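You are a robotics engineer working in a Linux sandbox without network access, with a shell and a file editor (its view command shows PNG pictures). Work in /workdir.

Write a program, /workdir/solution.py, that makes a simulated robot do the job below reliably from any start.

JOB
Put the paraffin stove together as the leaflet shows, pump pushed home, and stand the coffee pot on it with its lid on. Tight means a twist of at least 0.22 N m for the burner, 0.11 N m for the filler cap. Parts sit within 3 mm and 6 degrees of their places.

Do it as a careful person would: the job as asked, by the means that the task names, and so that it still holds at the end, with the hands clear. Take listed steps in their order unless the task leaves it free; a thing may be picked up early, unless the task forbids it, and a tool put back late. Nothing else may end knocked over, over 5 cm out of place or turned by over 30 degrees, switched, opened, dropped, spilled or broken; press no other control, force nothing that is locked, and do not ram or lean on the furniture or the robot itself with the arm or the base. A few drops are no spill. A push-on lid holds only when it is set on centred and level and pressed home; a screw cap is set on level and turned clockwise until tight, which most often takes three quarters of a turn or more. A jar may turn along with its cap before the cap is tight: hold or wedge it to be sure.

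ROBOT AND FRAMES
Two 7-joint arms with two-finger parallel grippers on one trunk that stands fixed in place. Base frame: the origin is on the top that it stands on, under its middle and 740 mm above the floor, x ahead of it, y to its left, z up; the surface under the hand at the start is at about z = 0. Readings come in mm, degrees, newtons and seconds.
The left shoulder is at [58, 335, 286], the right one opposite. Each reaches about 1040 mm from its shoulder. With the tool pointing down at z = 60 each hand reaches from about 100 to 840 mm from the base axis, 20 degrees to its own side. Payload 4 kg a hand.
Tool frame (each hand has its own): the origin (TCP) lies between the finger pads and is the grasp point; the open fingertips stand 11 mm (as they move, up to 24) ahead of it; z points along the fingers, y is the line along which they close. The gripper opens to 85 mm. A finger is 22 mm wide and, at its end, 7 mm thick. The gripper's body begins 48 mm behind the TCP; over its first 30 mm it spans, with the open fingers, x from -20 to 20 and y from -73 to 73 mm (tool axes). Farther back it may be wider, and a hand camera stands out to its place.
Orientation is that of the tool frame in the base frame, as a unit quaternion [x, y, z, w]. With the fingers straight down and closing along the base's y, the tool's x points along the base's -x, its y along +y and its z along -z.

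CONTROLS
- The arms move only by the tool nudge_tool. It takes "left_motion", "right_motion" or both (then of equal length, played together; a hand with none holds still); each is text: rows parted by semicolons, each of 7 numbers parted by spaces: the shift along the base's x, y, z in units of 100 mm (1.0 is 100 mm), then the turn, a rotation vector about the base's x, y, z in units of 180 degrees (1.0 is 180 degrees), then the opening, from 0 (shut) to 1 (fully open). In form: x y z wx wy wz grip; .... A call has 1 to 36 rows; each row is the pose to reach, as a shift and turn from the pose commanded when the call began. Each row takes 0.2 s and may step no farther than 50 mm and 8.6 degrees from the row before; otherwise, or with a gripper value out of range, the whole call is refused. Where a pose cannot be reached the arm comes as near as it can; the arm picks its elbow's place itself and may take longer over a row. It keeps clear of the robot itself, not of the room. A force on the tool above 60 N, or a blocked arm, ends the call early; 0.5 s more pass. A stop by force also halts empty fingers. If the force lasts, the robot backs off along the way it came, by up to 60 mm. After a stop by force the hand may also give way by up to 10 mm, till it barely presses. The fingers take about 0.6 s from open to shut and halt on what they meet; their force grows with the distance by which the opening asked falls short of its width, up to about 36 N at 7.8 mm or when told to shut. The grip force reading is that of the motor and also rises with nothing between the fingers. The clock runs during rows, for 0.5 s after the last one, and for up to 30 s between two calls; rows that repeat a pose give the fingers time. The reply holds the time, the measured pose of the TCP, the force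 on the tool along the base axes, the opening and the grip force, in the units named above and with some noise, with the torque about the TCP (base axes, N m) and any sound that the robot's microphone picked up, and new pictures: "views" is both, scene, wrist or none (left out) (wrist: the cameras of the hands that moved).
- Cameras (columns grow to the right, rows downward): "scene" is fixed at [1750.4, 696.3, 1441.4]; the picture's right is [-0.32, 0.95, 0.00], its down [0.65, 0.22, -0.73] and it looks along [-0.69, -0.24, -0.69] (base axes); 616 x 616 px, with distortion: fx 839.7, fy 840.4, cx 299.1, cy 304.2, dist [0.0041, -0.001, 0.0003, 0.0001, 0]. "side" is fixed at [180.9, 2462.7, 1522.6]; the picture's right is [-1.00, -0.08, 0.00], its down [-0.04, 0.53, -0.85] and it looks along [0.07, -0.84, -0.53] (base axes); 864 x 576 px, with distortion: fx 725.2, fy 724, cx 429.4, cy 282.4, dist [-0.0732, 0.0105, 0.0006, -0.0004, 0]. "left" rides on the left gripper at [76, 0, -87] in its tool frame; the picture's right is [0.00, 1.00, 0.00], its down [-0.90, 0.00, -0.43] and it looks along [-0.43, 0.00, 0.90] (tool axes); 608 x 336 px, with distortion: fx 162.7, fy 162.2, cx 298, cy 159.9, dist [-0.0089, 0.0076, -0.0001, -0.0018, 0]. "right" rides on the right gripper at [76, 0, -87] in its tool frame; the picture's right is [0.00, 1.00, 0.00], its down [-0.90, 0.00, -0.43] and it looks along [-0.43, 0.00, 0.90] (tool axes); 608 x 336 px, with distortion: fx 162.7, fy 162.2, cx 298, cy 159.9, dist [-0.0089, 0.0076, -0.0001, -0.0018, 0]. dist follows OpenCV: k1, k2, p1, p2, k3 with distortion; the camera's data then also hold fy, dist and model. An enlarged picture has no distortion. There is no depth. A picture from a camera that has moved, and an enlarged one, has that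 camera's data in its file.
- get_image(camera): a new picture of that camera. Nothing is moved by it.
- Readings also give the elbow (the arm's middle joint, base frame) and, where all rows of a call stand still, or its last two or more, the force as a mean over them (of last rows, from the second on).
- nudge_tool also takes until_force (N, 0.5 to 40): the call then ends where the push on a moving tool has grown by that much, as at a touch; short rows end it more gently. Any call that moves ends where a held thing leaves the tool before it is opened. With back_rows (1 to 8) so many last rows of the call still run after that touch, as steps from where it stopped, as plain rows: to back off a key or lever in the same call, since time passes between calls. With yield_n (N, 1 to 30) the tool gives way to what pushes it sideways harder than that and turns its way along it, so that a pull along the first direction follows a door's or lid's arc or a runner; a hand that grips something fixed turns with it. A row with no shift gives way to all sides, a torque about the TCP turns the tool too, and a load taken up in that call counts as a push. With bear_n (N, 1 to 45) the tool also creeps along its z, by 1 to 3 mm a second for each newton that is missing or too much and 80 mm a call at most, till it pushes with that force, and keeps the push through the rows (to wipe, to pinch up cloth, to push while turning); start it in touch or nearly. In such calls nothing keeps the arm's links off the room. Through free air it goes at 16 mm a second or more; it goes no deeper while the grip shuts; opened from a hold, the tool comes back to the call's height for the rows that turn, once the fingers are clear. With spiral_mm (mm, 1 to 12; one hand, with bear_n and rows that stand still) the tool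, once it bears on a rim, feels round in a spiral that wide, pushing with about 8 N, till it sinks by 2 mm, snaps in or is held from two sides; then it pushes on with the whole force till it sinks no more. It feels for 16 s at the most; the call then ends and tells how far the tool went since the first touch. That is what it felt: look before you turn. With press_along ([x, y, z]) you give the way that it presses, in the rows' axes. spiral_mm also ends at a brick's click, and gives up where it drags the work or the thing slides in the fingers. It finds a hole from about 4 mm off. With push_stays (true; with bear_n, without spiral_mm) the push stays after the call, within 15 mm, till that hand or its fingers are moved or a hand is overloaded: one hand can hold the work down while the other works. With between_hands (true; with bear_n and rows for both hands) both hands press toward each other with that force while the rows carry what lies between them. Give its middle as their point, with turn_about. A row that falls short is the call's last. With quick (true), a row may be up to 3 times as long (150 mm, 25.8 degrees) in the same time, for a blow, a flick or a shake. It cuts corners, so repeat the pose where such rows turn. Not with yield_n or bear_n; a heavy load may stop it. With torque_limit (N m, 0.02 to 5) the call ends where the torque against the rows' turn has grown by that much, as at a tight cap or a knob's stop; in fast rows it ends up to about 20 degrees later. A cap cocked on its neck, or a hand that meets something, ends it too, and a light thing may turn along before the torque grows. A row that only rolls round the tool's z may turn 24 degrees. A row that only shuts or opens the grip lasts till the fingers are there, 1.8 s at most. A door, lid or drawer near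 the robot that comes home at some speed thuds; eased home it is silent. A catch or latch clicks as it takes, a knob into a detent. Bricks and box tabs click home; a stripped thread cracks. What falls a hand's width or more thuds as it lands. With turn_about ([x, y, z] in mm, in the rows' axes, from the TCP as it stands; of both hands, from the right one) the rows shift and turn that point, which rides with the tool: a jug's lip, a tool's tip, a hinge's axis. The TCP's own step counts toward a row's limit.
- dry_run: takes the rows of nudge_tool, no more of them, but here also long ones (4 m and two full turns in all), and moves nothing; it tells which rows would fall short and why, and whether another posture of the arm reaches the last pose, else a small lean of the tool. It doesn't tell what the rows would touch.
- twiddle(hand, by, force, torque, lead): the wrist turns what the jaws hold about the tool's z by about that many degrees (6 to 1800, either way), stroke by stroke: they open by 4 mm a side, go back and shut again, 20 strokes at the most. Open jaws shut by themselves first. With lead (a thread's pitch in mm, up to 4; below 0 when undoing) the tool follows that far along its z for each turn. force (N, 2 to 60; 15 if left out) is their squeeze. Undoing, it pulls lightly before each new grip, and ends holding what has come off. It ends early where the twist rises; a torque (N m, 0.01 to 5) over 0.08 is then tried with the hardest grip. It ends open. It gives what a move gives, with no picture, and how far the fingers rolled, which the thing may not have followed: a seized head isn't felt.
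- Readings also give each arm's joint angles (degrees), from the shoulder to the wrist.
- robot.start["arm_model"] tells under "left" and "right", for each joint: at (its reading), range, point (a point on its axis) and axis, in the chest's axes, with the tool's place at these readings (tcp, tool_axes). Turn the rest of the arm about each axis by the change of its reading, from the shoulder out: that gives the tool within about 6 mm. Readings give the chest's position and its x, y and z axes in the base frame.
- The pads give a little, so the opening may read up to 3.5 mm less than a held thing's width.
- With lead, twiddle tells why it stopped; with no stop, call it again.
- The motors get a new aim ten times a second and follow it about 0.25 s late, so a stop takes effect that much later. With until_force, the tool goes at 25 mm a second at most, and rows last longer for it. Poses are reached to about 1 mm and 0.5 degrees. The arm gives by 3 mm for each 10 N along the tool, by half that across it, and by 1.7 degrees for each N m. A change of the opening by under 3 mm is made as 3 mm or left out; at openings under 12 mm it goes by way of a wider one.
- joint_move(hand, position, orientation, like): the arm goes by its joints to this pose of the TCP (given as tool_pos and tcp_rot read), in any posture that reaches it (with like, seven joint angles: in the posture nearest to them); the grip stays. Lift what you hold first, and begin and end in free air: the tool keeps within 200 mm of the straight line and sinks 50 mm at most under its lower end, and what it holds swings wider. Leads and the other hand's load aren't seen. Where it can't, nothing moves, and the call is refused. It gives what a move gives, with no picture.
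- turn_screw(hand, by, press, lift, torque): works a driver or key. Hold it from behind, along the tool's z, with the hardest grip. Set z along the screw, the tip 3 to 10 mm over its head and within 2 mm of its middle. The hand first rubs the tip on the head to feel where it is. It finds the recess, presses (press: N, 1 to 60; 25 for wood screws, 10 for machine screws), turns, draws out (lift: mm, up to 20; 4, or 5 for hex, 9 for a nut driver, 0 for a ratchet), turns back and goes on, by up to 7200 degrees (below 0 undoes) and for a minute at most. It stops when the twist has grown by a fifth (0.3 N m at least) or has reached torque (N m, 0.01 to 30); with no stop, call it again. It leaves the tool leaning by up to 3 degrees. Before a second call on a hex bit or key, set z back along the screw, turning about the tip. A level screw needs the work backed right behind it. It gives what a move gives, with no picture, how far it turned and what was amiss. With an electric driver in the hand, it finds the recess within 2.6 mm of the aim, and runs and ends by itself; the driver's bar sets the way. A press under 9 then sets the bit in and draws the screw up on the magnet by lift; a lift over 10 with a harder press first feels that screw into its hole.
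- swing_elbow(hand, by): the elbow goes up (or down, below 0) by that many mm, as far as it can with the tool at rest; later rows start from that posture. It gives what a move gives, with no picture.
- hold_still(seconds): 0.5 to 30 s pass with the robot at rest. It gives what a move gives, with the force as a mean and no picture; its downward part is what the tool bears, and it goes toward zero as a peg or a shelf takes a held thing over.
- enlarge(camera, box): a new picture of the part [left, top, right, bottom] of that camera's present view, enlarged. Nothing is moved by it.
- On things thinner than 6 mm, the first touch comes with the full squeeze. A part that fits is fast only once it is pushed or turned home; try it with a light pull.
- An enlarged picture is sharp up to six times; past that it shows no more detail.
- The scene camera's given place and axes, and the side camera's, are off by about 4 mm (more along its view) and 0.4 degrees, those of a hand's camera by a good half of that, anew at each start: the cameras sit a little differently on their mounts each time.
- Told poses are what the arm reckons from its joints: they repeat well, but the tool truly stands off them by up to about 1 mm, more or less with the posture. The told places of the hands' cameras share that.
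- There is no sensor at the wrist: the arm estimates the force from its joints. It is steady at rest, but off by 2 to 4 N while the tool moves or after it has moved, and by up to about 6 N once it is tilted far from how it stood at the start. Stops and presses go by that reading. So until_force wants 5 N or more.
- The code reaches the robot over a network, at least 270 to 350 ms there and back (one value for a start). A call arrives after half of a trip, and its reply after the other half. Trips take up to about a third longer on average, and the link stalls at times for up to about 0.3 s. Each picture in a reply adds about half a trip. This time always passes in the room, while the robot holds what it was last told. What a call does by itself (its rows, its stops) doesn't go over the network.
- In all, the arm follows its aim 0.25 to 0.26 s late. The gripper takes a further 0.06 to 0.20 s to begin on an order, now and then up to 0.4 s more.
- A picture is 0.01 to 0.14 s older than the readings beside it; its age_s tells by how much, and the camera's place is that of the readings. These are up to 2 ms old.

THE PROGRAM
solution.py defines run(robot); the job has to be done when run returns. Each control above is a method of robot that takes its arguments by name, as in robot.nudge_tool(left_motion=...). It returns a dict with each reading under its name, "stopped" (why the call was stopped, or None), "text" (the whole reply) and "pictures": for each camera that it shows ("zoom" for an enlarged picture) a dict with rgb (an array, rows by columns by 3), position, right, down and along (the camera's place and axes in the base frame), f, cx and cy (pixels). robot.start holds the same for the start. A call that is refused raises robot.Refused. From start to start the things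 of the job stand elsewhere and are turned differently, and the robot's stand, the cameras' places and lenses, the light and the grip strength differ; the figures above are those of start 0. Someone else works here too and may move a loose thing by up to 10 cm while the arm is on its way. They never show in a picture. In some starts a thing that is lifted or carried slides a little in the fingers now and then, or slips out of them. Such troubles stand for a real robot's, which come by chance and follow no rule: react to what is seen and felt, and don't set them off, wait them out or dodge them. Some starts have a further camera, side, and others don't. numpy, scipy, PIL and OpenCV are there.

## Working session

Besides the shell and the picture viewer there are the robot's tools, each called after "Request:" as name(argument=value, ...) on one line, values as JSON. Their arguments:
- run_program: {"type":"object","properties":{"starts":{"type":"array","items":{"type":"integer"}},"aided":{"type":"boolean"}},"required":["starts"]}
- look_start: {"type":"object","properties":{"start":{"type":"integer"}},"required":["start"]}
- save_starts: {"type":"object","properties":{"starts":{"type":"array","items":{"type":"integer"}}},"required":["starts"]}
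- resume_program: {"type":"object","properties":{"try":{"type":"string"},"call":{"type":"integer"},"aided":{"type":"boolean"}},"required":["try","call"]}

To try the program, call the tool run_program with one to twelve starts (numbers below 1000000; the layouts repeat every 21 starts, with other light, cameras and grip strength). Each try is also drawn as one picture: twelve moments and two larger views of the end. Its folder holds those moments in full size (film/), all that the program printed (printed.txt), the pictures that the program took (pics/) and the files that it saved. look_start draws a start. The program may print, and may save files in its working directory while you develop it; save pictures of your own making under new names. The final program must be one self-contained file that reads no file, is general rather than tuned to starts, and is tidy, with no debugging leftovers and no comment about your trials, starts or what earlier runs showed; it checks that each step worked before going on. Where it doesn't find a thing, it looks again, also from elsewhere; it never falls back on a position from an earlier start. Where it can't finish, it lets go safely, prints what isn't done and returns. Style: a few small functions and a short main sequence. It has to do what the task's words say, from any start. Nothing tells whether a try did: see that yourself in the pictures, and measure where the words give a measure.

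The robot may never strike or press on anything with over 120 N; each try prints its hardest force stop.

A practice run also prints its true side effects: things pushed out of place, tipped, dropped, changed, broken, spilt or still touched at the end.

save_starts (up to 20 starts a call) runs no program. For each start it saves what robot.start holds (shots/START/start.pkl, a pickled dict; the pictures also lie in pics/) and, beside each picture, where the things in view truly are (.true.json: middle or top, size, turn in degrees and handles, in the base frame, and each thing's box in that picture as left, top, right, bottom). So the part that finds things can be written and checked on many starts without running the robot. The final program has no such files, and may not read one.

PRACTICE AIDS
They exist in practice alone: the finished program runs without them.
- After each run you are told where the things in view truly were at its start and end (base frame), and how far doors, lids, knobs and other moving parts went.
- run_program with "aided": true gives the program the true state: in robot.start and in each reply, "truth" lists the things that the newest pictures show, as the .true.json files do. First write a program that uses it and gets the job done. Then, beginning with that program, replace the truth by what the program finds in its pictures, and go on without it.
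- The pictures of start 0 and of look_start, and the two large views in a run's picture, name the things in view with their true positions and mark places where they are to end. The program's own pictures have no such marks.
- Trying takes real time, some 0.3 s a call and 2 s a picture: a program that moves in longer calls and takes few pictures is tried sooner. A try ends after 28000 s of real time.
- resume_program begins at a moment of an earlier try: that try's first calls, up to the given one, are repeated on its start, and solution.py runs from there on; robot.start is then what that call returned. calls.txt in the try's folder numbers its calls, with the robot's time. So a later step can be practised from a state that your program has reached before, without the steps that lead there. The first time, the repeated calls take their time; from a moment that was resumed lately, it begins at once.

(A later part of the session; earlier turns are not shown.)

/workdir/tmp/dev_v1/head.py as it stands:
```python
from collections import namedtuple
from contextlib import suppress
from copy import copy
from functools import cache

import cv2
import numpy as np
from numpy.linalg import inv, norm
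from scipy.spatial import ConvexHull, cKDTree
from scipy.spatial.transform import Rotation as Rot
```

```bash
cd /workdir; cat dev/mk.sh; cat dev/head.py dev/geo.py dev/vision.py
```

```text
cd /workdir/dev; for f in head geo vision motion parts look find plan manip main; do cat $f.py; echo; echo; done > ../solution.py; cat dbg.py devrun.py $1 >> ../solution.py
from collections import Counter, namedtuple
from contextlib import suppress
from copy import copy
from functools import cache, cached_property, partial
from itertools import compress

import cv2
import numpy as np
from numpy.linalg import inv, norm
from scipy.spatial import ConvexHull, cKDTree
from scipy.spatial.transform import Rotation as Rot

# ---------------------------------------------------------------- geometry

X, Y, Z = np.eye(3)


def unit(v):
    return v / (np.linalg.norm(v, axis=-1, keepdims=True) + 1e-12)


def frame(p=(0, 0, 0), R=np.eye(3)):
    T = np.eye(4)
    T[:3, :3], T[:3, 3] = R, p
    return T


def shift(x=0, y=0, z=0):
    return frame((x, y, z))


def turn(axis, degrees):
    return frame(R=Rot.from_rotvec(unit(np.asarray(axis, float)) * np.radians(degrees)).as_matrix())


def apply(T, points):
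    return np.asarray(points, float) @ T[:3, :3].T + T[:3, 3]


def grid(x=0, y=0, z=0, step=2):
    """Shifts in those steps, up to those distances either way."""
    axes = [np.arange(-(reach // step), reach // step + 1) * step for reach in (x, y, z)]
    return np.array([frame(p) for p in np.stack(np.meshgrid(*axes), -1).reshape(-1, 3)])


def turns(axis, reach, step):
    """Turns in those steps, up to that angle either way."""
    return np.array([turn(axis, angle) for angle in np.arange(-(reach // step), reach // step + 1) * step])


def product(A, B):
    """Each pose of A followed by each of B."""
    return (A[:, None] @ B).reshape(-1, 4, 4)


def exact(T):
    """The pose in full precision, with its axes made square."""
    return frame(T[:3, 3], Rot.from_matrix(T[:3, :3]).as_matrix())


def twisted(T, v):
    """T after a small shift v[:3] and turn v[3:] (radians) in its own axes."""
    return T @ frame(v[:3], Rot.from_rotvec(v[3:]).as_matrix())


def between(A, B, fraction):
    swing = Rot.from_matrix(B[:3, :3] @ A[:3, :3].T).as_rotvec()
    return frame(A[:3, 3] + fraction * (B[:3, 3] - A[:3, 3]), Rot.from_rotvec(fraction * swing).as_matrix() @ A[:3, :3])


def apart(A, B):
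    """Distance (mm) and angle (degrees) between two poses."""
    return norm(A[:3, 3] - B[:3, 3]), np.degrees(Rot.from_matrix(A[:3, :3].T @ B[:3, :3]).magnitude())


def tilt(T):
    """Degrees by which the z axis of a pose (or of each of an array of poses) is off the vertical."""
    return np.degrees(np.arccos(np.minimum(1, np.abs(T[..., 2, 2]))))


def heading(T):
    """Degrees by which the x axis of a pose is turned about the vertical."""
    return np.degrees(np.arctan2(T[1, 0], T[0, 0]))


def lathe(*profile, n=32):
    """Corners of a round body from its (radius, height) pairs."""
    a = np.arange(n) * 2 * np.pi / n
    return np.vstack([np.c_[r * np.cos(a), r * np.sin(a), np.full(n, z)] for r, z in profile])


def box(x0, x1, y0, y1, z0, z1):
    return np.array([(x, y, z) for x in (x0, x1) for y in (y0, y1) for z in (z0, z1)], float)


def plate(outline, thickness):
    return np.array([(x, y, z) for x, z in outline for y in (-thickness / 2, thickness / 2)], float)


def rod(a, b, r0, r1=None):
    a, b = np.asarray(a, float), np.asarray(b, float)
    R = Rot.align_vectors([b - a], [Z])[0].as_matrix()
    return apply(frame(a, R), lathe((r0, 0), (r1 or r0, np.linalg.norm(b - a)), n=12))


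def oblong(x0, x1, y0, y1, z):
    return np.array([(x0, y0, z), (x1, y0, z), (x1, y1, z), (x0, y1, z)], float)


def surface_points(a, b, c):
    n = int(max(norm(b - a), norm(c - a), norm(c - b)) / 4) + 1
    i, j = np.triu_indices(n + 1)
    return a + np.outer(i / n, b - a) + np.outer(1 - j / n, c - a)


def thinned(points, cell):
    return points[np.unique(np.floor(points / cell), axis=0, return_index=True)[1]]


class Shape:
    """A thing made of convex pieces; loops are further edges on upward faces (holes, rims)."""

    def __init__(self, pieces, loops=(), step=1.5, symmetric=False):
        self.pieces, self.loops, self.planes, edges = list(pieces), list(loops), [], []
        for corners in pieces:
            hull = ConvexHull(corners)
            self.planes.append(np.unique(hull.equations.round(4), axis=0))
            normals = hull.equations[:, :3]
            for i, (face, others) in enumerate(zip(hull.simplices, hull.neighbors)):
                for k, j in enumerate(others):
                    if j > i and normals[i] @ normals[j] < 0.9999:
                        edges.append((*corners[np.delete(face, k)], normals[i], normals[j]))
        for loop in loops:
            up = unit(np.cross(loop, np.roll(loop, -1, 0)).sum(0))
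            edges += [(a, b, up, 0 * up) for a, b in zip(loop, np.roll(loop, -1, 0))]
        a, b, n1, n2 = np.array(edges).transpose(1, 0, 2)
        length = np.linalg.norm(b - a, axis=1)
        count = np.maximum(1, np.rint(length / step)).astype(int)
        of = np.repeat(np.arange(len(a)), count)
        along = np.concatenate([(np.arange(c) + 0.5) / c for c in count])[:, None]
        self.points, self.tangents = a[of] + along * (b - a)[of], unit(b - a)[of]
        self.n1, self.n2, self.length = n1[of], n2[of], (length / count)[of]
        self.crease = (self.n1 * self.n2).sum(1) < 0.6
        self.corners = np.vstack(pieces)
        low, high = self.corners.min(0), self.corners.max(0)
        self.middle, self.radius, self.symmetric, self.samples = (low + high) / 2, norm(high - low) / 2, symmetric, {}
        self.flip = frame(self.middle) @ turn(X, 180) @ frame(-self.middle)
        self.marks = np.array([low, high, low * [1, 0, 0] + high * [0, 1, 1]])
        if symmetric:
            self.marks = self.middle + np.outer([-0.7, 0.7], self.radius * Z)

    @cached_property
    def skin(self):
        """Points all over the surface."""
        return thinned(np.vstack([surface_points(*piece[face]) for piece in self.pieces for face in ConvexHull(piece).simplices]), 4)

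    def joined(self, other, *poses):
        """This shape together with another one in each of the poses."""
        return Shape(self.pieces + [apply(pose, piece) for pose in poses for piece in other.pieces],
                     self.loops + [apply(pose, loop) for pose in poses for loop in other.loops])

    def hides(self, eye, points):
        """Which points lie behind or within the shape, seen from the eye (all in its own frame)."""
        hidden = np.zeros(len(points), bool)
        for planes in self.planes:
            start = planes[:, :3] @ eye + planes[:, 3] + 0.15
            rate = (points - eye) @ planes[:, :3].T
            t = -start / np.where(np.abs(rate) < 1e-9, 1e-9, rate)
            enter = np.where(rate <= -1e-9, t, 0).max(1)
            hidden |= enter < np.minimum(1, np.where(rate > -1e-9, t, 1).min(1))
        return hidden

    def edges(self, eye):
        """Indices of the edge points that the eye sees, and which of them are on an outline."""
        ray = unit(eye - self.points)
        f1, f2 = (ray * self.n1).sum(1), (ray * self.n2).sum(1)
        outline = f1 * f2 < 0
        index = np.flatnonzero(outline | (self.crease & (np.maximum(f1, f2) > 0.1)))
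        index = index[~self.hides(eye, self.points[index])]
        return index, outline[index]

    def sample(self, key, eye, count):
        """Indices of that many points spread over the edges that the eye sees; they are kept for eyes of the same key."""
        if (key, count) not in self.samples:
            index, outline = self.edges(eye)
            weight = np.cumsum(self.length[index] * np.where(outline, 1, 0.5))
            self.samples[key, count] = index[np.searchsorted(weight, (np.arange(count) + 0.5) / count * weight[-1])]
        return self.samples[key, count]

    def lying(self, tip):
        """Its pose on a table when it is tipped by that rotation vector (degrees)."""
        return shift(z=max(0, -apply(turn(tip, norm(tip)), self.corners)[:, 2].min())) @ turn(tip, norm(tip))

    def grounded(self, pose):
        """The pose laid exactly on the table, where the side under the tipped shape's middle very nearly lies on it."""
        sides, middle = ConvexHull(apply(pose, self.corners)).equations, frame(apply(pose, self.middle))
        lowest = sides[(sides[:, 2] / (sides @ middle[:, 3])).argmax(), :3]
        level = middle @ frame(R=Rot.align_vectors([-Z], [lowest])[0].as_matrix()) @ inv(middle) @ pose
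        level = shift(z=-min(level[2, 3], apply(level, self.corners)[:, 2].min())) @ level
        return level if tilt(pose) > 0.01 and lowest[2] < -0.99 and abs((level - pose)[2] @ [*self.middle, 1]) < 2.5 else pose
# ---------------------------------------------------------------- fitting shapes to pictures

class View:
    """An enlarged picture from a hand's camera; mount is that camera's correction (shared, 4 x 4)."""

    def __init__(self, picture, mount):
        axes = np.c_[picture["right"], picture["down"], picture["along"]]
        self.told = frame(picture["position"], Rot.from_matrix(axes).as_matrix())
        self.mount, self.f, self.centre = mount, picture["f"], np.array([picture["cx"], picture["cy"]])
        self.rgb, self.size = picture["rgb"], np.array(picture["rgb"].shape[1::-1])
        self.lab = cv2.GaussianBlur(cv2.cvtColor(np.float32(self.rgb) / 255, cv2.COLOR_RGB2Lab), (0, 0), 0.7)
        self.blockers, self.overlooked = [], []

    @property
    def pose(self):
        return self.told @ self.mount

    def project(self, points):
        local = apply(inv(self.pose), points)
        return self.centre + self.f * local[..., :2] / np.maximum(local[..., 2:], 1)

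    def within(self, pixels, margin=3):
        return ((pixels > margin) & (pixels < self.size - 1 - margin)).all(-1)

    def open_pixels(self):
        """A mask of the pixels that lie inside the picture's border and away from the pieces that are to be overlooked."""
        mask = np.zeros(self.size[::-1], np.uint8)
        mask[2:-2, 2:-2] = 1
        for piece in self.overlooked:
            cv2.fillConvexPoly(mask, cv2.convexHull(np.int32(self.project(piece).clip(-1e4, 1e4))), 0)
        return cv2.erode(mask, np.ones((11, 11)))

    def clear(self, points):
        """Which points are in the picture and not behind something known."""
        clear = self.within(self.project(points))
        for shape, pose in self.blockers:
            clear[clear] = ~shape.hides(apply(inv(pose), self.pose[:3, 3]), apply(inv(pose), points[clear]))
        return clear


def pick_from(image, pixels):
    """Interpolated values of an image at an array (n, m, 2) of pixels."""
    return cv2.remap(image, np.float32(pixels), None, cv2.INTER_LINEAR, borderMode=cv2.BORDER_REPLICATE)


class Trace:
    """The edge points of a shape in one view, and the picture's edges near each of them."""

    def __init__(self, shape, pose, view, reach):
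        eye = apply(inv(pose), view.pose[:3, 3])
        index, outline = shape.edges(eye)
        keep = view.clear(apply(pose, shape.points[index]))
        index, outline = index[keep], outline[keep]
        self.view, self.local = view, shape.points[index]
        world = apply(pose, self.local)
        self.pixels = view.project(world)
        self.scale = view.f / max(30, apply(inv(view.pose), pose[:3, 3])[2])
        step = view.project(apply(pose, self.local + 0.1 * shape.tangents[index])) - self.pixels
        self.tangent = unit(step)
        self.normal = self.tangent[:, ::-1] * [1, -1]
        self.weight = shape.length[index] * norm(step, axis=1) * 10 / self.scale * np.where(outline, 1, 0.5)
        self.offsets = self.strength = np.zeros((0, 1))
        if len(index):
            self.find_edges(int(reach * self.scale) + 3)

    def find_edges(self, half):
        s = np.arange(-half, half + 1.0)
        line = self.pixels[:, None] + s[:, None] * self.normal[:, None]
        lab = sum(pick_from(self.view.lab, line + k * self.tangent[:, None]) for k in (-2, -1, 0, 1, 2)) / 5
        g = norm(lab[:, 2:] - lab[:, :-2], axis=2) / 2
        before, here, after = g[:, :-2], g[:, 1:-1], g[:, 2:]
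        peak = (here > before) & (here >= after)
        self.offsets = s[2:-2] + 0.5 * (before - after) / np.minimum(before - 2 * here + after, -1e-6) * peak
        self.strength = peak * here ** 2 / (here ** 2 + 1.5 ** 2) * (0.7 + 0.3 * here / (here + 5))

    def residuals(self, pose, sigma):
        """Distance (px) from each point to the edges near it, and how well each is matched (0 to 1)."""
        moved = ((self.view.project(apply(pose, self.local)) - self.pixels) * self.normal).sum(1)
        gap = self.offsets - moved[:, None]
        near = self.strength * np.exp(-0.5 * (gap / max(0.8, sigma * self.scale)) ** 2)
        return (near * gap).sum(1) / (near.sum(1) + 1e-9), near.max(1)

    def slopes(self, pose):
        """How the points move along their normals with a twist of the shape, and of the camera."""
        camera = self.view.pose
        p = apply(inv(camera) @ pose, self.local)
        g = np.c_[self.normal, -(self.normal * p[:, :2]).sum(1) / p[:, 2]] * self.view.f / p[:, 2:]
        h = g @ camera[:3, :3].T @ pose[:3, :3]
        return np.c_[h, np.cross(self.local, h)], -np.c_[g, np.cross(p, g)]


def refine(shape, pose, views, spread, reach=2.0, about=None, mount=None, play=0):
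    """Fits a pose to the views; spread is how far (mm, degrees) each of its six freedoms may be off, in its own axes
    or in those of the pose "about". With mount, that camera correction is fitted as well, within about play mm.
    Gives the pose and the share of its edges that were found."""
    spread = np.r_[spread, np.multiply([1, 1, 1, 0.1, 0.1, 0.1], play)]
    axes = np.eye(12)
    if about is not None:
        own = inv(about) @ pose
        axes[:3, :3] = axes[3:6, 3:6] = own[:3, :3]
        axes[:3, 3:6] = np.cross(own[:3, 3], own[:3, :3].T).T
    axes /= (spread * np.tile([1, 1, 1] + [np.pi / 180] * 3, 2) + 1e-5)[:, None]
    prior, total = axes.T @ axes, np.zeros(12)
    for start, end in ((reach / 2, reach / 4), (reach / 4, 0.2)):
        traces = [t for t in (Trace(shape, pose, view, 2.5 * start) for view in views) if len(t.local)]
        for sigma in np.geomspace(start, end, 8):
            H, b = prior, -prior @ total
            for trace in traces:
                gap, match = trace.residuals(pose, sigma)
                J = np.hstack(trace.slopes(pose))
                w = trace.weight * match / (match + 0.2) / (3 * trace.scale * max(sigma, 0.3)) ** 2
                H, b = H + J.T @ (J * w[:, None]), b + J.T @ (w * gap)
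            step = np.linalg.solve(H, b)
            total += step
            pose = twisted(pose, step[:6])
            if mount is not None:
                mount[:] = twisted(mount, step[6:])
    found = sum(t.weight @ t.residuals(pose, 0.4)[1] for t in traces)
    return pose, found / (sum(t.weight.sum() for t in traces) + 10)


def evidence(shape, pose, views):
    """How much more of the shape's edges the views show than they would by chance (mm)."""
    traces = (Trace(shape, pose, view, 1.5) for view in views)
    return sum(t.weight @ (t.residuals(pose, 0.4)[1] - 0.25) for t in traces if len(t.local))


def edge_maps(view, blur):
    """For each of eight directions, how clear an edge runs that way within blur pixels of each pixel."""
    lab = cv2.GaussianBlur(view.lab, (0, 0), max(0.3, blur / 4))
    gx, gy = (cv2.Sobel(lab, cv2.CV_32F, dx, 1 - dx) / 8 for dx in (1, 0))
    xx, yy, xy = (gx * gx).sum(2), (gy * gy).sum(2), (gx * gy).sum(2)
    power, across = np.hypot(xx - yy, 2 * xy), np.arctan2(2 * xy, xx - yy)
    strength = power / (power + 1.5 ** 2) * (0.7 + 0.3 * power / (power + 25))
    strength *= (power > 0.5 * cv2.dilate(power, np.ones((3, 3)))) * view.open_pixels()
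    disc = cv2.getStructuringElement(cv2.MORPH_ELLIPSE, (2 * round(blur) + 1,) * 2)
    maps = np.array([cv2.dilate(strength * np.maximum(0, -np.cos(across - k * np.pi / 4)) ** 3, disc) for k in range(8)], np.float32)
    maps -= 0.5 * np.roll(maps, 4, 0)
    return np.array([cv2.GaussianBlur(m, (0, 0), blur / 2) for m in maps])


def matches(shape, poses, view, maps, count):
    """How well about count of the shape's edge points lie on edges of the view, in each of many poses."""
    scores, middles = np.zeros(len(poses)), poses[:, :3, :3] @ np.float32(shape.middle) + poses[:, :3, 3]
    near = np.flatnonzero(view.within(view.project(middles), -shape.radius * view.f / max(30, view.pose[2, 3] - middles[0, 2])))
    local = np.float32(inv(view.pose)) @ np.float32(poses[near])
    eyes = -np.einsum("nji,nj->ni", local[:, :3, :3], local[:, :3, 3])
    keys = np.round(6 * unit(eyes - shape.middle)) @ [1, 20, 400]
    order = np.argsort(keys)
    for group in np.split(order, np.flatnonzero(np.diff(keys[order])) + 1) if len(near) else ():
        index = shape.sample(keys[group[0]], eyes[group[len(group) // 2]], count)
        for part in np.array_split(group, 1 + len(group) * count // 50000):
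            R = local[part, :3, :3].reshape(-1, 3)
            p, t = ((R @ np.float32(a[index].T)).reshape(len(part), 3, -1) for a in (shape.points, shape.tangents))
            p += local[part, :3, 3:]
            u, v = p[:, 0] / np.maximum(p[:, 2], 1), p[:, 1] / np.maximum(p[:, 2], 1)
            way = np.rint(np.arctan2(t[:, 1] - v * t[:, 2], t[:, 0] - u * t[:, 2]) * (8 / np.pi)).astype(int) % 8
            u, v = (np.clip(np.rint(view.f * w + float(c)), 0, int(n) - 1).astype(int) for w, c, n in zip((u, v), view.centre, view.size))
            scores[near[part]] = maps[way, v, u].mean(1)
    return scores


def search(shape, poses, views, slack, number):
    """That number of unlike poses which suit the views best, from many that lie about slack mm apart."""
    maps = []
    for view in views:
        distance = np.median(norm(poses[:, :3, 3] - view.pose[:3, 3], axis=1))
        maps.append(edge_maps(view, max(1, 0.5 * slack * view.f / distance)))
    for count, kept in ((24, max(1500, len(poses) // 15)), (150, 1500)):
        scores = sum(matches(shape, poses, view, m, count) for view, m in zip(views, maps))
        poses = poses[np.argsort(-scores)[:kept]]
    marks, best = poses[:, :3, :3] @ shape.marks.T + poses[:, :3, 3:], []
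    while len(poses) and len(best) < number:
        best.append(poses[0])
        unlike = norm(marks - marks[0], axis=1).max(1) > 2 * slack
        poses, marks = poses[unlike], marks[unlike]
    return best


def home_in(shape, pose, views):
    """A pose above the table that suits the views, found by ever finer random moves from a rough guess."""
    random, poses, count = np.random.default_rng(0), [pose], 6000
    for slack in (8, 8, 5, 3, 2):
        steps = slack * random.uniform(0.5, 4, (count, 1)) * random.normal(size=(2, count, 3))
        moves = np.tile(np.eye(4), (count, 1, 1))
        moves[:, :3, 3], moves[:, :3, :3] = steps[0], Rot.from_rotvec(steps[1] * 1.5 / shape.radius).as_matrix()
        poses = product(np.array(poses), frame(shape.middle) @ moves @ frame(-shape.middle))
        poses[:, 2, 3] = np.maximum(poses[:, 2, 3], -(poses[:, 2, :3] @ thinned(shape.corners, 8).T).min(1))
        poses = search(shape, poses, views, slack, 5)
    return refine(shape, poses[0], views, np.full(6, 4), 3, frame(apply(poses[0], shape.middle)))[0]
```

```bash
cd /workdir; cat dev/motion.py dev/parts.py
```

```text
# ---------------------------------------------------------------- the arms

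DOWN = frame(R=np.diag([-1.0, 1, -1]))
FULL = 85.0
JOINT_LIMITS = np.array([(-173, 173), (-124, 124), (-173, 173), (12, 144), (-173, 173), (-116, 116), (-173, 173)])
LINK_ROOM = 68
LINK_MOMENTS, MOST_MOMENT = np.array([20.5, 9.2, 3.2]), 31.3


class Failed(Exception):
    """A step could not be done."""


class Refused(Failed):
    """The robot refused a call."""


def fingertip(opening):
    """How far the fingertips stand ahead of the TCP."""
    return np.sqrt(57.15 ** 2 - (opening / 2 - 5.5) ** 2) - 32.85


def hand_spheres(opening):
    """The gripper, its camera and the wrist as rows of x, y, z, radius in the tool frame."""
    tip, y = fingertip(opening), opening / 2
    finger = [(x, y + 3.5, tip - z, 3.5) for x in (-8, 0, 8) for z in (3, 11, 19)]
    finger += [(x, y + r, tip - z, r) for x in (-4, 4) for z, r in ((28, 8), (38, 10), (52, 13))]
    finger += [(0, 0.6 * y + 27, -48, 14), (0, 27, -65, 20), (0, 53, -68, 20), (0, 40, -92, 26)]
    finger += [(78, 12, -99, 20), (78, 34, -99, 20)]
    body = [(0, 0, -68, 22), (0, 0, -112, 42), (50, 0, -120, 28), (0, 0, -165, 62)]
    body += [(0, 0, z, 48) for z in (-220, -265, -310)]
    return np.array(finger + [(x, -y, z, r) for x, y, z, r in finger] + body, float)


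@cache
def finger_shape(opening):
    """The fingers and the palm, as far as they block the hand's camera."""
    tip, y = fingertip(opening), opening / 2
    finger = np.vstack([box(-11.5, 11.5, y - 0.5, y + 8, tip - 1, tip + 0.5), box(-14, 14, y - 0.5, y + 14, tip - 38, tip - 20)])
    link = np.vstack([box(-13, 13, y + 1, y + 24, tip - 50, tip - 39), box(-15, 15, 14, 66, -84, -72)])
    mirror = np.array([1, -1, 1])
    return Shape([finger, finger * mirror, link, link * mirror, box(-21, 21, -40, 40, -90, -54)], step=50)


def ball_points(spheres):
    a = np.arange(60)
    z = 1 - (2 * a + 1) / 60
    ball = np.c_[np.sqrt(1 - z * z) * np.cos(2.4 * a), np.sqrt(1 - z * z) * np.sin(2.4 * a), z]
    return (spheres[:, None, :3] + spheres[:, None, 3:] * ball).reshape(-1, 3)


def chain(a, b, radius, count):
    return np.c_[np.linspace(a, b, count), np.full(count, radius)]


def beyond(value, start, scale):
    return np.maximum(0, value - start) / scale


class Arm:
    """The geometry of one arm. A posture is a row of seven joint angles, signed alike for both arms;
    planned postures keep the elbow straight above the line from the shoulder to the wrist."""

    def __init__(self, cell, side):
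        model = cell.reading["arm_model"][side]
        points = np.array([*model["point"], model["tcp"]]) + cell.reading["chest position"]
        self.cell, self.side, self.shoulder = cell, side, np.r_[points[0, :2], points[1, 2]]
        self.upper, self.fore, self.length = norm(np.diff(points[[1, 3, 5, 7]], axis=0), axis=1)
        self.outward = np.sign(self.shoulder[1])
        self.signs = np.where([1, 0, 1, 0, 1, 0, 1], self.outward, 1) * [-1, 1, 1, 1, 1, 1, 1]
        self.held, self.in_hand, self.as_taken, self.width = None, None, None, 0
        self.trail, self.snags = [], []

    def read(self, name):
        return np.array(self.cell.reading[f"{self.side}_{name}"], float)

    @property
    def pose(self):
        return frame(self.read("tool_pos"), Rot.from_quat(self.read("tcp_rot")).as_matrix())

    @property
    def posture(self):
        return self.read("joint angles") * self.signs

    @property
    def opening(self):
        return min(FULL, float(self.read("opening")))

    @property
    def other(self):
        return next(hand for hand in self.cell.hands if hand is not self)

    def forward(self, postures):
        """Elbow, wrist and tool pose for each posture."""
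        upper = Rot.from_euler("ZYZ", postures[:, :3], degrees=True)
        fore = upper * Rot.from_euler("YZ", postures[:, 3:5], degrees=True)
        tool = fore * Rot.from_euler("YZ", postures[:, 5:] + [0, 180], degrees=True)
        elbow = self.shoulder + self.upper * upper.apply(Z)
        wrist = elbow + self.fore * fore.apply(Z)
        poses = np.tile(np.eye(4), (len(postures), 1, 1))
        poses[:, :3, :3], poses[:, :3, 3] = tool.as_matrix(), wrist + self.length * tool.apply(Z)
        return elbow, wrist, poses

    def inverse(self, poses):
        """The posture for each tool pose; it lies outside the joint limits where the pose is out of reach."""
        x, y, z = (poses[:, :3, 3] - self.length * poses[:, :3, 2] - self.shoulder).T
        bend = np.arccos(np.clip((x * x + y * y + z * z - self.upper ** 2 - self.fore ** 2) / (2 * self.upper * self.fore), -1, 1))
        lift = np.arctan2(np.hypot(x, y), z) - np.arctan2(self.fore * np.sin(bend), self.upper + self.fore * np.cos(bend))
        bearing = np.arctan2(y, x)
        M = Rot.from_euler("ZY", np.c_[bearing, lift + bend]).as_matrix().transpose(0, 2, 1) @ poses[:, :3, :3]
        side = np.where(M[:, 0, 2] < -0.4 * np.abs(M[:, 1, 2]), -1, 1)
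        roll, spin = np.arctan2(side * M[:, 1, 2], side * M[:, 0, 2]), np.arctan2(-side * M[:, 2, 1], side * M[:, 2, 0])
        return np.degrees(np.c_[bearing, lift, 0 * lift, bend, roll, side * np.arccos(np.clip(M[:, 2, 2], -1, 1)), spin])

    def moment(self, postures, weight):
        """The moment (N m) about the shoulder of the three links and of a weight (N) in the hand."""
        _, lift, _, bend, roll, wrist, _ = np.radians(postures).T
        outward = np.c_[np.sin(lift), np.sin(lift + bend), np.cos(wrist) * np.sin(lift + bend) + np.sin(wrist) * np.cos(roll) * np.cos(lift + bend)]
        return outward @ (LINK_MOMENTS + weight * np.array([self.upper, self.fore, self.length]) / 1000)

    def strain(self, postures, weight=0):
        """How awkward each posture is; infinite where it can't be taken or the arm has twice failed to take it."""
        (bearing, _, _, bend, _, wrist, spin), overload = np.abs(postures).T, self.moment(postures, weight) - MOST_MOMENT
        strain = (beyond(-bend, -45, 15) + beyond(bend, 128, 8) + beyond(-wrist, -28, 10) + beyond(wrist, 102, 8)
                  + beyond(spin, 125, 30) + beyond(bearing, 100, 25) + beyond(overload, -1.5, 0.3))
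        excess = np.maximum(JOINT_LIMITS[:, 0] - postures, postures - JOINT_LIMITS[:, 1]).max(1)
        snags = sum(np.abs(postures - snag).max(1) < 8 for snag in self.snags)
        return np.where((excess < 0) & (overload < 0) & (snags < 2), strain + beyond(excess, -8, 1.5) + 6 * snags, np.inf)

    def snagged(self, goal, what):
        self.snags.append(self.inverse(goal[None])[0])
        return Failed(f"the {self.side} hand {what}")

    def spheres(self, postures, opening, load=False):
        """The hand, (with load) what it holds, and the arm, as spheres in the base frame for each posture."""
        local = hand_spheres(opening)
        if load and self.held:
            skin = thinned(apply(self.in_hand, self.held.shape.skin), 14)
            local = np.vstack([local, np.c_[skin, np.full(len(skin), 5)]])
        elbow, wrist, poses = self.forward(postures)
        arm = [wrist + f * (elbow - wrist) for f in (0.2, 0.4, 0.6, 0.8, 1)]
        arm += [elbow + f * (self.shoulder - elbow) for f in (0.15, 0.3, 0.45, 0.6)]
        centres = local[:, :3] @ poses[:, :3, :3].transpose(0, 2, 1) + poses[:, None, :3, 3]
        return np.concatenate([centres, np.stack(arm, 1)], 1), np.r_[local[:, 3], np.full(len(arm), 52)]

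    def body_points(self, *tools):
        """Points round the arm as it stands now, or with its tool in each of the given poses."""
        centres, radii = self.spheres(self.inverse(np.array(tools)) if tools else self.posture[None], self.opening, True)
        radii = np.where(radii > 45, LINK_ROOM, radii)
        return ball_points(np.vstack([part for c in centres for part in (np.c_[c, radii], chain(c[-1], self.shoulder, LINK_ROOM, 5))]))

    def outline(self):
        """The arm's links, as far as they block a view."""
        (elbow,), (wrist,), (pose,) = self.forward(self.posture[None])
        joints = [self.shoulder * [1, 1, 0], self.shoulder, elbow, wrist, apply(pose, -130 * Z)]
        return Shape([rod(a, b, 48) for a, b in zip(joints, joints[1:])], step=500)

    def clearance(self, postures, obstacles, opening=None, load=False):
        """The least gap (mm, up to 40) to the obstacles and the wall in each posture; below 0 where it meets the table."""
        centres, radii = self.spheres(postures, self.opening if opening is None else opening, load)
        gaps = np.empty(centres.shape[:2])
        for group in (radii < 15, radii >= 15):
            gaps[:, group] = obstacles.query(centres[:, group], distance_upper_bound=radii[group].max() + 40)[0]
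        if self.cell.wall is not None:
            gaps = np.minimum(gaps, self.cell.wall[2] - centres[..., :2] @ self.cell.wall[:2])
        height = centres[..., 2] - radii
        gaps = np.minimum(gaps - radii, np.where(radii > 4, height, np.where(height < 0.5, -1, 40)))
        return np.minimum(gaps.min(1), 40)

    def raised(self, posture, height):
        """The posture with the tool at least this high, as far as the arm allows."""
        _, (wrist,), (pose,) = self.forward(posture[None])
        x, y, z = wrist - self.shoulder
        z = min(620, z + max(0, height - pose[2, 3]))
        scale = min(1, np.sqrt(max((self.upper + self.fore - 25) ** 2 - z * z, 1)) / np.hypot(x, y))
        result = self.inverse((frame(self.shoulder + [scale * x, scale * y, z] - wrist) @ pose)[None])[0]
        if np.abs(result - posture)[[4, 6]].max() > 100:
            result[4:] = posture[4:]
        return np.clip(result, *JOINT_LIMITS.T)

    def route(self, goal):
        """Postures along a clear way from the present one to the goal, or None."""
        obstacles = self.cell.obstacles(extra=self.other.body_points())
        start, ends = self.posture, np.array([self.posture, goal])
        at_ends, places = self.clearance(ends, obstacles, load=True), self.forward(ends)[2][:, :3, 3]

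        def clear(corners, wanted=12):
            postures = sweep(corners, [2, 2, 2, 2, 3.5, 3.5, 8])
            from_ends = norm(self.forward(postures)[2][:, None, :3, 3] - places, axis=2)
            near_ends = (at_ends - 1 - (wanted < 20) * at_ends.clip(0) / 3 + wanted * from_ends / 200).min(1)
            return (self.clearance(postures, obstacles, load=True) >= np.minimum(wanted, near_ends)).all()

        ways = [[start, goal]] + [[start, self.raised(start, z), self.raised(goal, z), goal] for z in (160, 230, 300, 370, 440, 520)]
        return next((way for wanted in (30, 15) for way in ways if clear(way, wanted)), None) or explore(start, goal, self.trail[:-9:-1], clear)


def sweep(corners, steps):
    """Postures along straight lines between the given ones, no further apart than the steps."""
    lines = [np.linspace(a, b, int(np.abs((b - a) / steps).max()) + 2)[1:] for a, b in zip(corners, corners[1:])]
    return np.vstack([corners[0], *lines])


def explore(start, goal, trail, clear):
    """A way between two postures, or None: trees of random steps grow from the goal and from the trail that led to the start."""
    trees, random, weights = ([[start]], [[goal]]), np.random.default_rng(0), [1, 1, 0, 1, 0.5, 0.5, 0.2]
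    for posture in trail:
        if clear([trees[0][-1][-1], posture]):
            trees[0].append(trees[0][-1] + [posture])
    for i in range(1500):
        tree, other = trees[i % 2], trees[1 - i % 2]
        aim = random.uniform((-120, -30, 0, 30, -80, 15, -160), (120, 60, 0, 135, 80, 110, 160))
        if i % 4 > 1:
            aim = np.clip(random.normal(tree[random.integers(len(tree))][-1], (25, 15, 0, 15, 25, 25, 40)), *0.97 * JOINT_LIMITS.T)
        branch = min(tree, key=lambda way: norm((way[-1] - aim) * weights))
        tip = branch[-1] + (aim - branch[-1]) * min(1, random.uniform(5, 50) / norm((aim - branch[-1]) * weights))
        if clear([branch[-1], tip]):
            tree.append(branch + [tip])
            nearest = min(other, key=lambda way: norm((way[-1] - tip) * weights))
            if clear([tip, nearest[-1]]):
                return shortened((branch + [tip] + nearest[::-1])[::-1 if i % 2 else 1], clear)
    return None


def shortened(way, clear):
    """The way without the corners that can be cut."""
    if len(way) < 3:
        return way
    return way[:1] + shortened(way[next((k for k in range(len(way) - 1, 1, -1) if clear([way[0], way[k]])), 1):], clear)


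class Hand(Arm):
    """An arm's moves, its gripper and its camera. Its duty (parked, watching, holding) lasts until it moves."""

    def __init__(self, cell, side):
        super().__init__(cell, side)
        picture = cell.reading["pictures"][side]
        self.mount, self.duty, self.aim, self.grip, self.gape = np.eye(4), None, self.pose, FULL, FULL
        self.camera = inv(self.pose) @ View(picture, self.mount).told
        self.f, self.centre, self.size = picture["f"], np.array([picture["cx"], picture["cy"]]), np.array(picture["rgb"].shape[1::-1])

    def command(self, control, **arguments):
        """Any call that moves this hand. Gives why it was stopped, or None."""
        stopped = self.cell.call(control, **arguments)["stopped"]
        self.duty, self.aim = None, self.pose
        if self.held:
            self.held.pose = self.pose @ self.in_hand
            if self.opening < max(0.5 * self.width, self.width - 8):
                thing, self.held = self.held, None
                raise thing.fell(self.cell.obstacles(thing))
        return stopped

    def hold(self, thing, grasp):
        """Notes what the fingers have shut on."""
        self.held, self.in_hand, self.as_taken, self.width = thing, inv(self.pose) @ thing.pose, inv(grasp.pose), self.opening

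    def play(self, poses, **options):
        """One call of rows. Gives why it was stopped, or None."""
        here = self.aim
        rows = [(*(T[:3, 3] - here[:3, 3]) / 100, *Rot.from_matrix(T[:3, :3] @ here[:3, :3].T).as_rotvec() / np.pi, self.grip / FULL) for T in poses]
        options[f"{self.side}_motion"] = "; ".join(" ".join(f"{v:.5f}" for v in row) for row in rows)
        stopped = self.command("nudge_tool", **options)
        if not stopped and "bear_n" not in options:
            self.aim = poses[-1]
        return stopped

    def move(self, goal, step=30, **options):
        """A straight move, with rows of about that many mm. Gives why it was stopped, or None."""
        distance, angle = apart(self.aim, goal)
        count = min(36, int(max(distance / step, angle / 6)) + 1)
        return self.play([between(self.aim, goal, (i + 1) / count) for i in range(count)], **options)

    def settle(self, goal, step=30):
        """A straight move in free air."""
        for _ in range(3):
            if self.move(goal, step):
                raise self.snagged(goal, "was stopped on its way")
            distance, angle = apart(self.pose, goal)
            if distance < 1.2 and angle < 0.8:
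                return
            self.aim = self.pose
        if distance > 3 or angle > 2:
            raise self.snagged(goal, "didn't get where it should")

    def swing(self, start, goal, splits=3):
        """A move by the joints; where the robot refuses it, two shorter ones. Gives whether it got there."""
        (pose,), middle = self.forward(goal[None])[2], (start + goal) / 2
        try:
            stopped = self.command("joint_move", hand=self.side, position=pose[:3, 3].tolist(), like=(goal * self.signs).tolist(),
                                   orientation=Rot.from_matrix(pose[:3, :3]).as_quat().tolist())
        except Refused:
            log("   refused", start.round(), goal.round())  # dev
            return splits > 0 and self.swing(start, middle, splits - 1) and self.swing(middle, goal, splits - 1)
        if stopped:
            raise self.snagged(pose, "was stopped on its way")
        self.aim = pose
        return True

    def take_posture(self, goal):
        """Goes to a posture by a clear way. Gives whether it got there."""
        way = self.route(goal)
        if way is None:
            return False
        corners = way[:1] + [after for before, after in zip(way, way[1:]) if np.abs(after - before).max() > 0.3]
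        postures = sweep(corners, [50, 40, 60, 50, 70, 60, 170])
        self.trail += corners
        return all(self.swing(*pair) for pair in zip(postures, postures[1:]))

    def travel(self, goal):
        if not self.take_posture(self.inverse(goal[None])[0]):
            raise self.snagged(goal, "found no clear way")

        """Sets the fingers; the gape is their last opening other than shut."""
        if opening != self.grip:
            self.grip, self.gape = opening, opening or self.grip
            self.play([self.aim])

    def park(self, insist=True):
        """Takes the hand high up and outward, as far aside as the wall allows; the other one first, if need be."""
        if self.duty == "parked":
            return
        bearings = range(0 if self.cell.wall is None else 60, -31, -15)
        postures = np.array([(self.outward * bearing, -5, 0, 60, 0, 105, 0) for bearing in bearings], float)
        roomy = self.clearance(postures, self.cell.obstacles(), FULL, load=True) >= 39
        if any(self.take_posture(posture) for posture in postures[roomy][:2]):
            self.duty = "parked"
        elif insist:
            self.other.park(False)
            self.park(False)
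        else:
            raise Failed(f"the {self.side} arm found no way aside")

    def picture(self, middle=0, part=1):
        """That part of the camera's picture (by its width) round a pixel."""
        half = self.size / 2 * np.clip(part, 1 / 6, 1)
        middle = np.clip(middle, half, self.size - half)
        reply = self.cell.call("enlarge", camera=self.side, box=[int(v) for v in (*(middle - half), *(middle + half))])
        view = View(reply["pictures"]["zoom"], self.mount)
        for hand in self.cell.hands:
            fingers = finger_shape(round(hand.opening))
            view.blockers += [(fingers, hand.pose), (hand.outline(), np.eye(4))]
            view.overlooked += [apply(hand.pose, piece) for piece in fingers.pieces if hand is self]
        return view

    def pixels_of(self, points):
        """Where the points lie in the camera's picture, and the pixels to a mm there."""
        local = apply(inv(self.pose @ self.camera @ self.mount), points)
        scale = self.f / np.maximum(local[:, 2:], 30)
        return self.centre + scale * local[:, :2], scale

    def zoom(self, points, margin=8):
        """An enlarged picture that holds the points, with a margin in mm."""
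        pixels, scale = self.pixels_of(points)
        low, high = (pixels - margin * scale).min(0), (pixels + margin * scale).max(0)
        return self.picture((low + high) / 2, ((high - low) / self.size).max())

    def mosaic(self, points):
        """Pictures with about one pixel to a mm that hold as many of the points as are in view."""
        pixels, scale = self.pixels_of(points)
        pixels, part = pixels[((pixels > 0) & (pixels < self.size * [1, 0.75])).all(1)], np.clip(np.median(scale), 1 / 6, 1)
        tiles, counts = np.unique((pixels - pixels.min(0)) // (part * self.size), axis=0, return_counts=True)
        return [self.picture(pixels.min(0) + (tile + 0.5) * part * self.size, part) for tile in tiles[counts > counts.max() / 5]]

    def go_see(self, point, distance, slant, seen=(), ignored=(), across=0 * X, busy=None):
        """Points the camera at a point from about slant degrees off the vertical, unlike the views already seen and
        square to the direction across. It keeps out of the other arm's way, or of the points that are busy."""
        aims = apply(self.camera, np.outer([distance, 1.5 * distance], unit(np.array([0, -0.28, 1]))))
        poses = product(frame(point) @ product(SPINS, turns(Y, 60, 10)), np.array([turn(Y, -5) @ DOWN @ frame(-aim) for aim in aims]))
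        postures, cameras = self.inverse(poses), poses @ self.camera
        rays = unit(cameras[:, :3, 3] - point)
        cost = self.strain(postures) + np.abs(np.degrees(np.arccos(rays[:, 2])) - slant) / 12 + tilt(poses) / 60
        cost += np.abs(postures - self.posture).max(1) / 200 + 8 * (rays @ across) ** 2 + np.resize([0, 2], len(poses))
        for view in seen:
            cost += np.maximum(0, 2 * cameras[:, :3, 0] @ view.told[:3, 0]) + 3 * np.exp((rays @ unit(view.told[:3, 3] - point) - 1) / 0.1)
        arm = self.other.body_points()
        sight = point + rays[:, None] * np.arange(35, distance, 10)[:, None]
        cost += 6 * (self.cell.obstacles(*ignored, extra=arm).query(sight, distance_upper_bound=20)[0].min(1) < 14)
        cost[self.clearance(postures, self.cell.obstacles(extra=arm if busy is None else busy), load=True) < 25] = np.inf
        return any(self.take_posture(postures[i]) for i in np.argsort(cost)[:4] if np.isfinite(cost[i]))


class Cell:
    """The robot's latest readings, what is known of the things around it, and how many parts are fitted."""

    def __init__(self, robot):
        self.robot, self.reading = robot, dict(robot.start)
        self.things, self.table, self.wall, self.fitted = [], None, None, 0
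        self.hands = [Hand(self, side) for side in ("left", "right")]
        trunk = [chain((0, 0, 20), (0, 0, 100), 55, 4), chain((-40, 0, 110), (50, 0, 110), 35, 4), chain((0, 0, 100), (-100, 0, 820), 30, 30)]
        trunk += [chain(hand.shoulder * [1, 1, 0], hand.shoulder, LINK_ROOM, 12) for hand in self.hands]
        self.trunk = ball_points(np.vstack(trunk))

    def call(self, control, **arguments):
        try:
            reply = getattr(self.robot, control)(**arguments)
        except self.robot.Refused as reason:
            raise Refused(f"{control} was refused ({reason})") from None
        self.reading.update(reply)
        return reply

    def the(self, kind):
        return next(thing for thing in self.things if thing.kind == kind)

    def obstacles(self, *ignored, extra=None):
        ignored += tuple(hand.held for hand in self.hands)
        clouds = [thing.skin for thing in self.things if thing not in ignored]
        return cKDTree(np.vstack([self.trunk, *clouds] + ([] if extra is None else [extra])))
# ---------------------------------------------------------------- the stove's parts (mm)

SOCKETS = [turn(Z, angle) @ shift(91.1) for angle in (60, 180, 300)]
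FILLER_STUD = shift(-24, -46)
SPINS = np.array([turn(Z, angle) for angle in range(0, 360, 15)])
TUBE = shift(z=38) @ turn(Y, 90)


def tank_shape():
    """The pump's tube points along x."""
    body = lathe((75.3, 5.4), (82.3, 21.1), (82.3, 46.5), (76.4, 60.8), (58, 70), (10, 77), n=48)
    centre = [lathe((8.7, 70), (8.7, 90.3)), lathe((5, 90.3), (5, 102.5), (4, 103.5), n=16)]
    filler = [lathe((11, 65), (11, 77.5)), lathe((5, 77.5), (5, 87), (4, 88), n=16)]
    pieces = [body, *centre, *(apply(FILLER_STUD, piece) for piece in filler), apply(TUBE, lathe((11.1, 70), (11.1, 94.3)))]
    pieces += [apply(socket, box(-8.3, 8.3, -5.3, 5.3, 2.3, 57.9)) for socket in SOCKETS]
    return Shape(pieces, [apply(TUBE, lathe((10, 94.31))), *(apply(socket, oblong(-6.6, 6.6, -3.5, 3.5, 57.9)) for socket in SOCKETS)])


def turned_shape(*profiles, rims=(), step=1):
    """A round thing, from the profiles of its pieces and the (radius, height) of further rims."""
    sides = 48 if max(profiles[0])[0] > 50 else 32
    return Shape([lathe(*profile, n=sides) for profile in profiles], [lathe(rim)[::1 if rim[1] else -1] for rim in rims], step, symmetric=True)


def pump_shape():
    """From the leather at the origin along z to the knob."""
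    return turned_shape([(6.9, 0), (6.9, 10.4)], [(2.4, 10.4), (2.4, 78.5)], [(4.7, 50.6), (6.9, 56.6), (6.9, 67)],
                        [(11.4, 67), (11.4, 74.5)], [(8.3, 78.5), (9.8, 80), (9.8, 94.5), (8.3, 96)])


def burner_shape():
    """Its head looks much the same either way up."""
    shape = turned_shape([(10.3, 0), (10.3, 15)], [(23.5, 35.7), (23.5, 43.8)], [(23.5, 43.8), (23.5, 50)],
                         [(7, 40), (7, 55.8), (5.6, 58)], rims=[(21.5, 50)])
    shape.flip = shift(z=35.7 + 50) @ turn(X, 180)
    return shape


def leg_shape():
    """The foot is at the origin and the arm points along -x."""
    return Shape([plate([(-4.8, 0), (4.8, 0), (4.8, 164), (-1.9, 164), (-4.8, 159)], 3.8),
                  plate([(-55.9, 148.7), (-55.9, 156.2), (0, 156.2), (0, 145.6)], 3.4),
                  plate([(-11.4, 146.3), (-4.6, 138.8), (0, 150), (-11.4, 150)], 3.0),
                  plate([(-6.8, 156), (-1.9, 163.8), (0, 156)], 3.0)], step=1)


def pot_shape():
    """The handle points along x."""
    handle = [(44, 0, 76.1), (86.3, 0, 78.6), (93.6, 0, 45.7), (87.9, 0, 33.5), (58, 0, 23.7)]
    spout = [((-58, 0, 30), 9.3), ((-77.2, 0, 47.7), 7.4), ((-83, 0, 73), 5.4), ((-95.5, 0, 88.4), 4.3)]
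    pieces = [lathe((55.2, 0), (60.6, 3.5), (60.6, 37), (40.4, 90), n=48)]
    pieces += [rod(a, b, 5) for a, b in zip(handle, handle[1:])] + [rod(a, b, ra, rb) for (a, ra), (b, rb) in zip(spout, spout[1:])]
    return Shape(pieces)


def lid_shape():
    return turned_shape([(38, 0), (38, 9.5)], [(44.1, 9.5), (44.1, 11), (30, 18), (8, 23)], [(4.5, 20), (4.5, 30)],
                        [(11, 30), (11, 37.9), (7.9, 41)])


def stand_shape():
    return Shape([box(-39.7, 39.7, -74.8, 74.8, 0, 10.3)] + [box(14.5, 34.5, y - 8.5, y + 8.5, 10.3, 44.5) for y in (-50, 0, 50)])


LEG_PLACES = [shift(23.9, y, 18) @ turn(Y, -3) for y in (-50, 0, 50)]
HOLDERS = {"leg stand": ("leg", LEG_PLACES), "pump rest": ("pump", [shift(-47, 0, 20) @ turn(Y, 90)])}
IN_HOLDERS = [kind for kind, _ in HOLDERS.values()]
ON_THE_TABLE = ["tank", "pot", "ring", "leg stand", "lid", "pump rest", "peg", "spirit cup", "large cap", "filler cap", "burner", "small cap"]
CAPS = {"filler cap": 27, "spirit cup": 50.5, "small cap": 22, "large cap": 39.3}
WEIGHTS = {"tank": 5.6, "pot": 3.3}
TUMBLES = {"pump": [86 * X], "burner": [a * X for a in (68, 90, 0, 156, 180)], "leg": [-71 * Y, 90 * Y, 90 * X, -90 * X],
           "pot": [0 * X, *(a * X + b * Y for a in (-77, 77) for b in (-54, 54)), 180 * X],
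           "ring": [a * X for a in (0, 180, 22, 158, 42, 138)], "lid": [0 * X, 140 * X, 180 * X], **{kind: [0 * X, 90 * X, 180 * X] for kind in CAPS}}
SHAPES = {
    "tank": tank_shape(), "pump": pump_shape(), "burner": burner_shape(), "leg": leg_shape(), "pot": pot_shape(), "lid": lid_shape(),
    "filler cap": turned_shape([(13.3, 0), (13.55, 9), (13.55, 17.2), (5, 18)], rims=[(7.1, 0)]),
    "spirit cup": turned_shape([(25.2, 0), (25.2, 13.7)], rims=[(22.3, 13.7), (5.4, 0)]),
    "small cap": turned_shape([(11, 0), (11, 19), (10, 20.1)], rims=[(10, 20.11), (8.5, 0)]),
    "large cap": turned_shape([(19.6, 0), (19.6, 22.5), (18, 26.2), (3, 28)], rims=[(16.4, 0)]),
    "ring": turned_shape([(80.3, 0), (80.3, 8), (78.3, 10)], rims=[(36, 10), (36, 0)], step=1.5),
    "peg": turned_shape([(27.2, 0), (27.2, 10.2)], [(4.5, 10.2), (4.5, 22)]),
    "leg stand": stand_shape(),
    "pump rest": Shape([box(-50, 50, -20, 20, 0, 5)]),
    "leaflet": Shape([np.vstack([oblong(-210, 210, -97, -95, 0), oblong(-210, 210, 46, 48, 265)])], step=6),
    "leaflet's room": Shape([np.vstack([oblong(-222, 222, -112, -60, 0), oblong(-222, 222, 35, 60, 270)])], step=50),
    "table": Shape([box(-700, 700, -440, 440, -1, 0)], step=15),
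}


class Thing:
    """Something on the table or on the stove. It is lost while its pose is only a guess."""

    def __init__(self, kind, pose=None):
        self.kind, self.shape, self.weight = kind, SHAPES[kind], WEIGHTS.get(kind, 1)
        self.lost, self.dropped, self.refits = pose is None, False, 0
        self.rest_at(self.tumbles[0] if self.lost else pose)

    def rest_at(self, pose):
        self.pose, self.level, self.rest = pose, pose[2, 3], pose

    def fell(self, obstacles):
        """Takes it to have dropped straight down: back to where it was, or onto whatever is below."""
        if norm((self.pose - self.rest)[:2, 3]) < 15:
            self.pose = self.rest
        else:
            while self.skin[:, 2].min() > 0 and obstacles.query(self.skin)[0].min() > 3:
                self.pose = shift(z=-2) @ self.pose
        self.rest_at(self.pose)
        self.lost = self.dropped = True
        return Failed(f"the {self.kind} slipped out of the fingers")

    def missed(self):
        self.lost = True
        return Failed(f"the {self.kind} is not where it was")

    @property
    def corners(self):
        return apply(self.pose, self.shape.corners)

    @property
    def skin(self):
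        """Points on its surface; while it is lost, also where it last rested."""
        return np.vstack([apply(pose, self.shape.skin) for pose in (self.pose, self.rest)[:1 + self.lost]])

    @property
    def middle(self):
        return apply(self.pose, self.shape.middle)

    @property
    def on_table(self):
        return self.corners[:, 2].min() < 8

    @property
    def tumbles(self):
        """The poses in which it may come to lie on the table, apart from its turn about the vertical."""
        return [self.shape.lying(tip) for tip in TUMBLES.get(self.kind, [0 * X])]

    @property
    def as_it_lay(self):
        return max(self.tumbles, key=lambda rest: rest[2, :3] @ self.rest[2, :3])

    @property
    def next_rest(self):
        """How it is to be put down next: upright if it can stand."""
        return self.as_it_lay if self.kind in IN_HOLDERS else np.eye(4)

    def variants(self, pose):
        """The poses in which the thing is the same as in this one."""
        level = turn(Z, np.degrees(np.arctan2(pose[2, 1], pose[2, 0])) * (tilt(pose) > 20))
        return pose @ level @ SPINS if self.shape.symmetric else pose[None]
```

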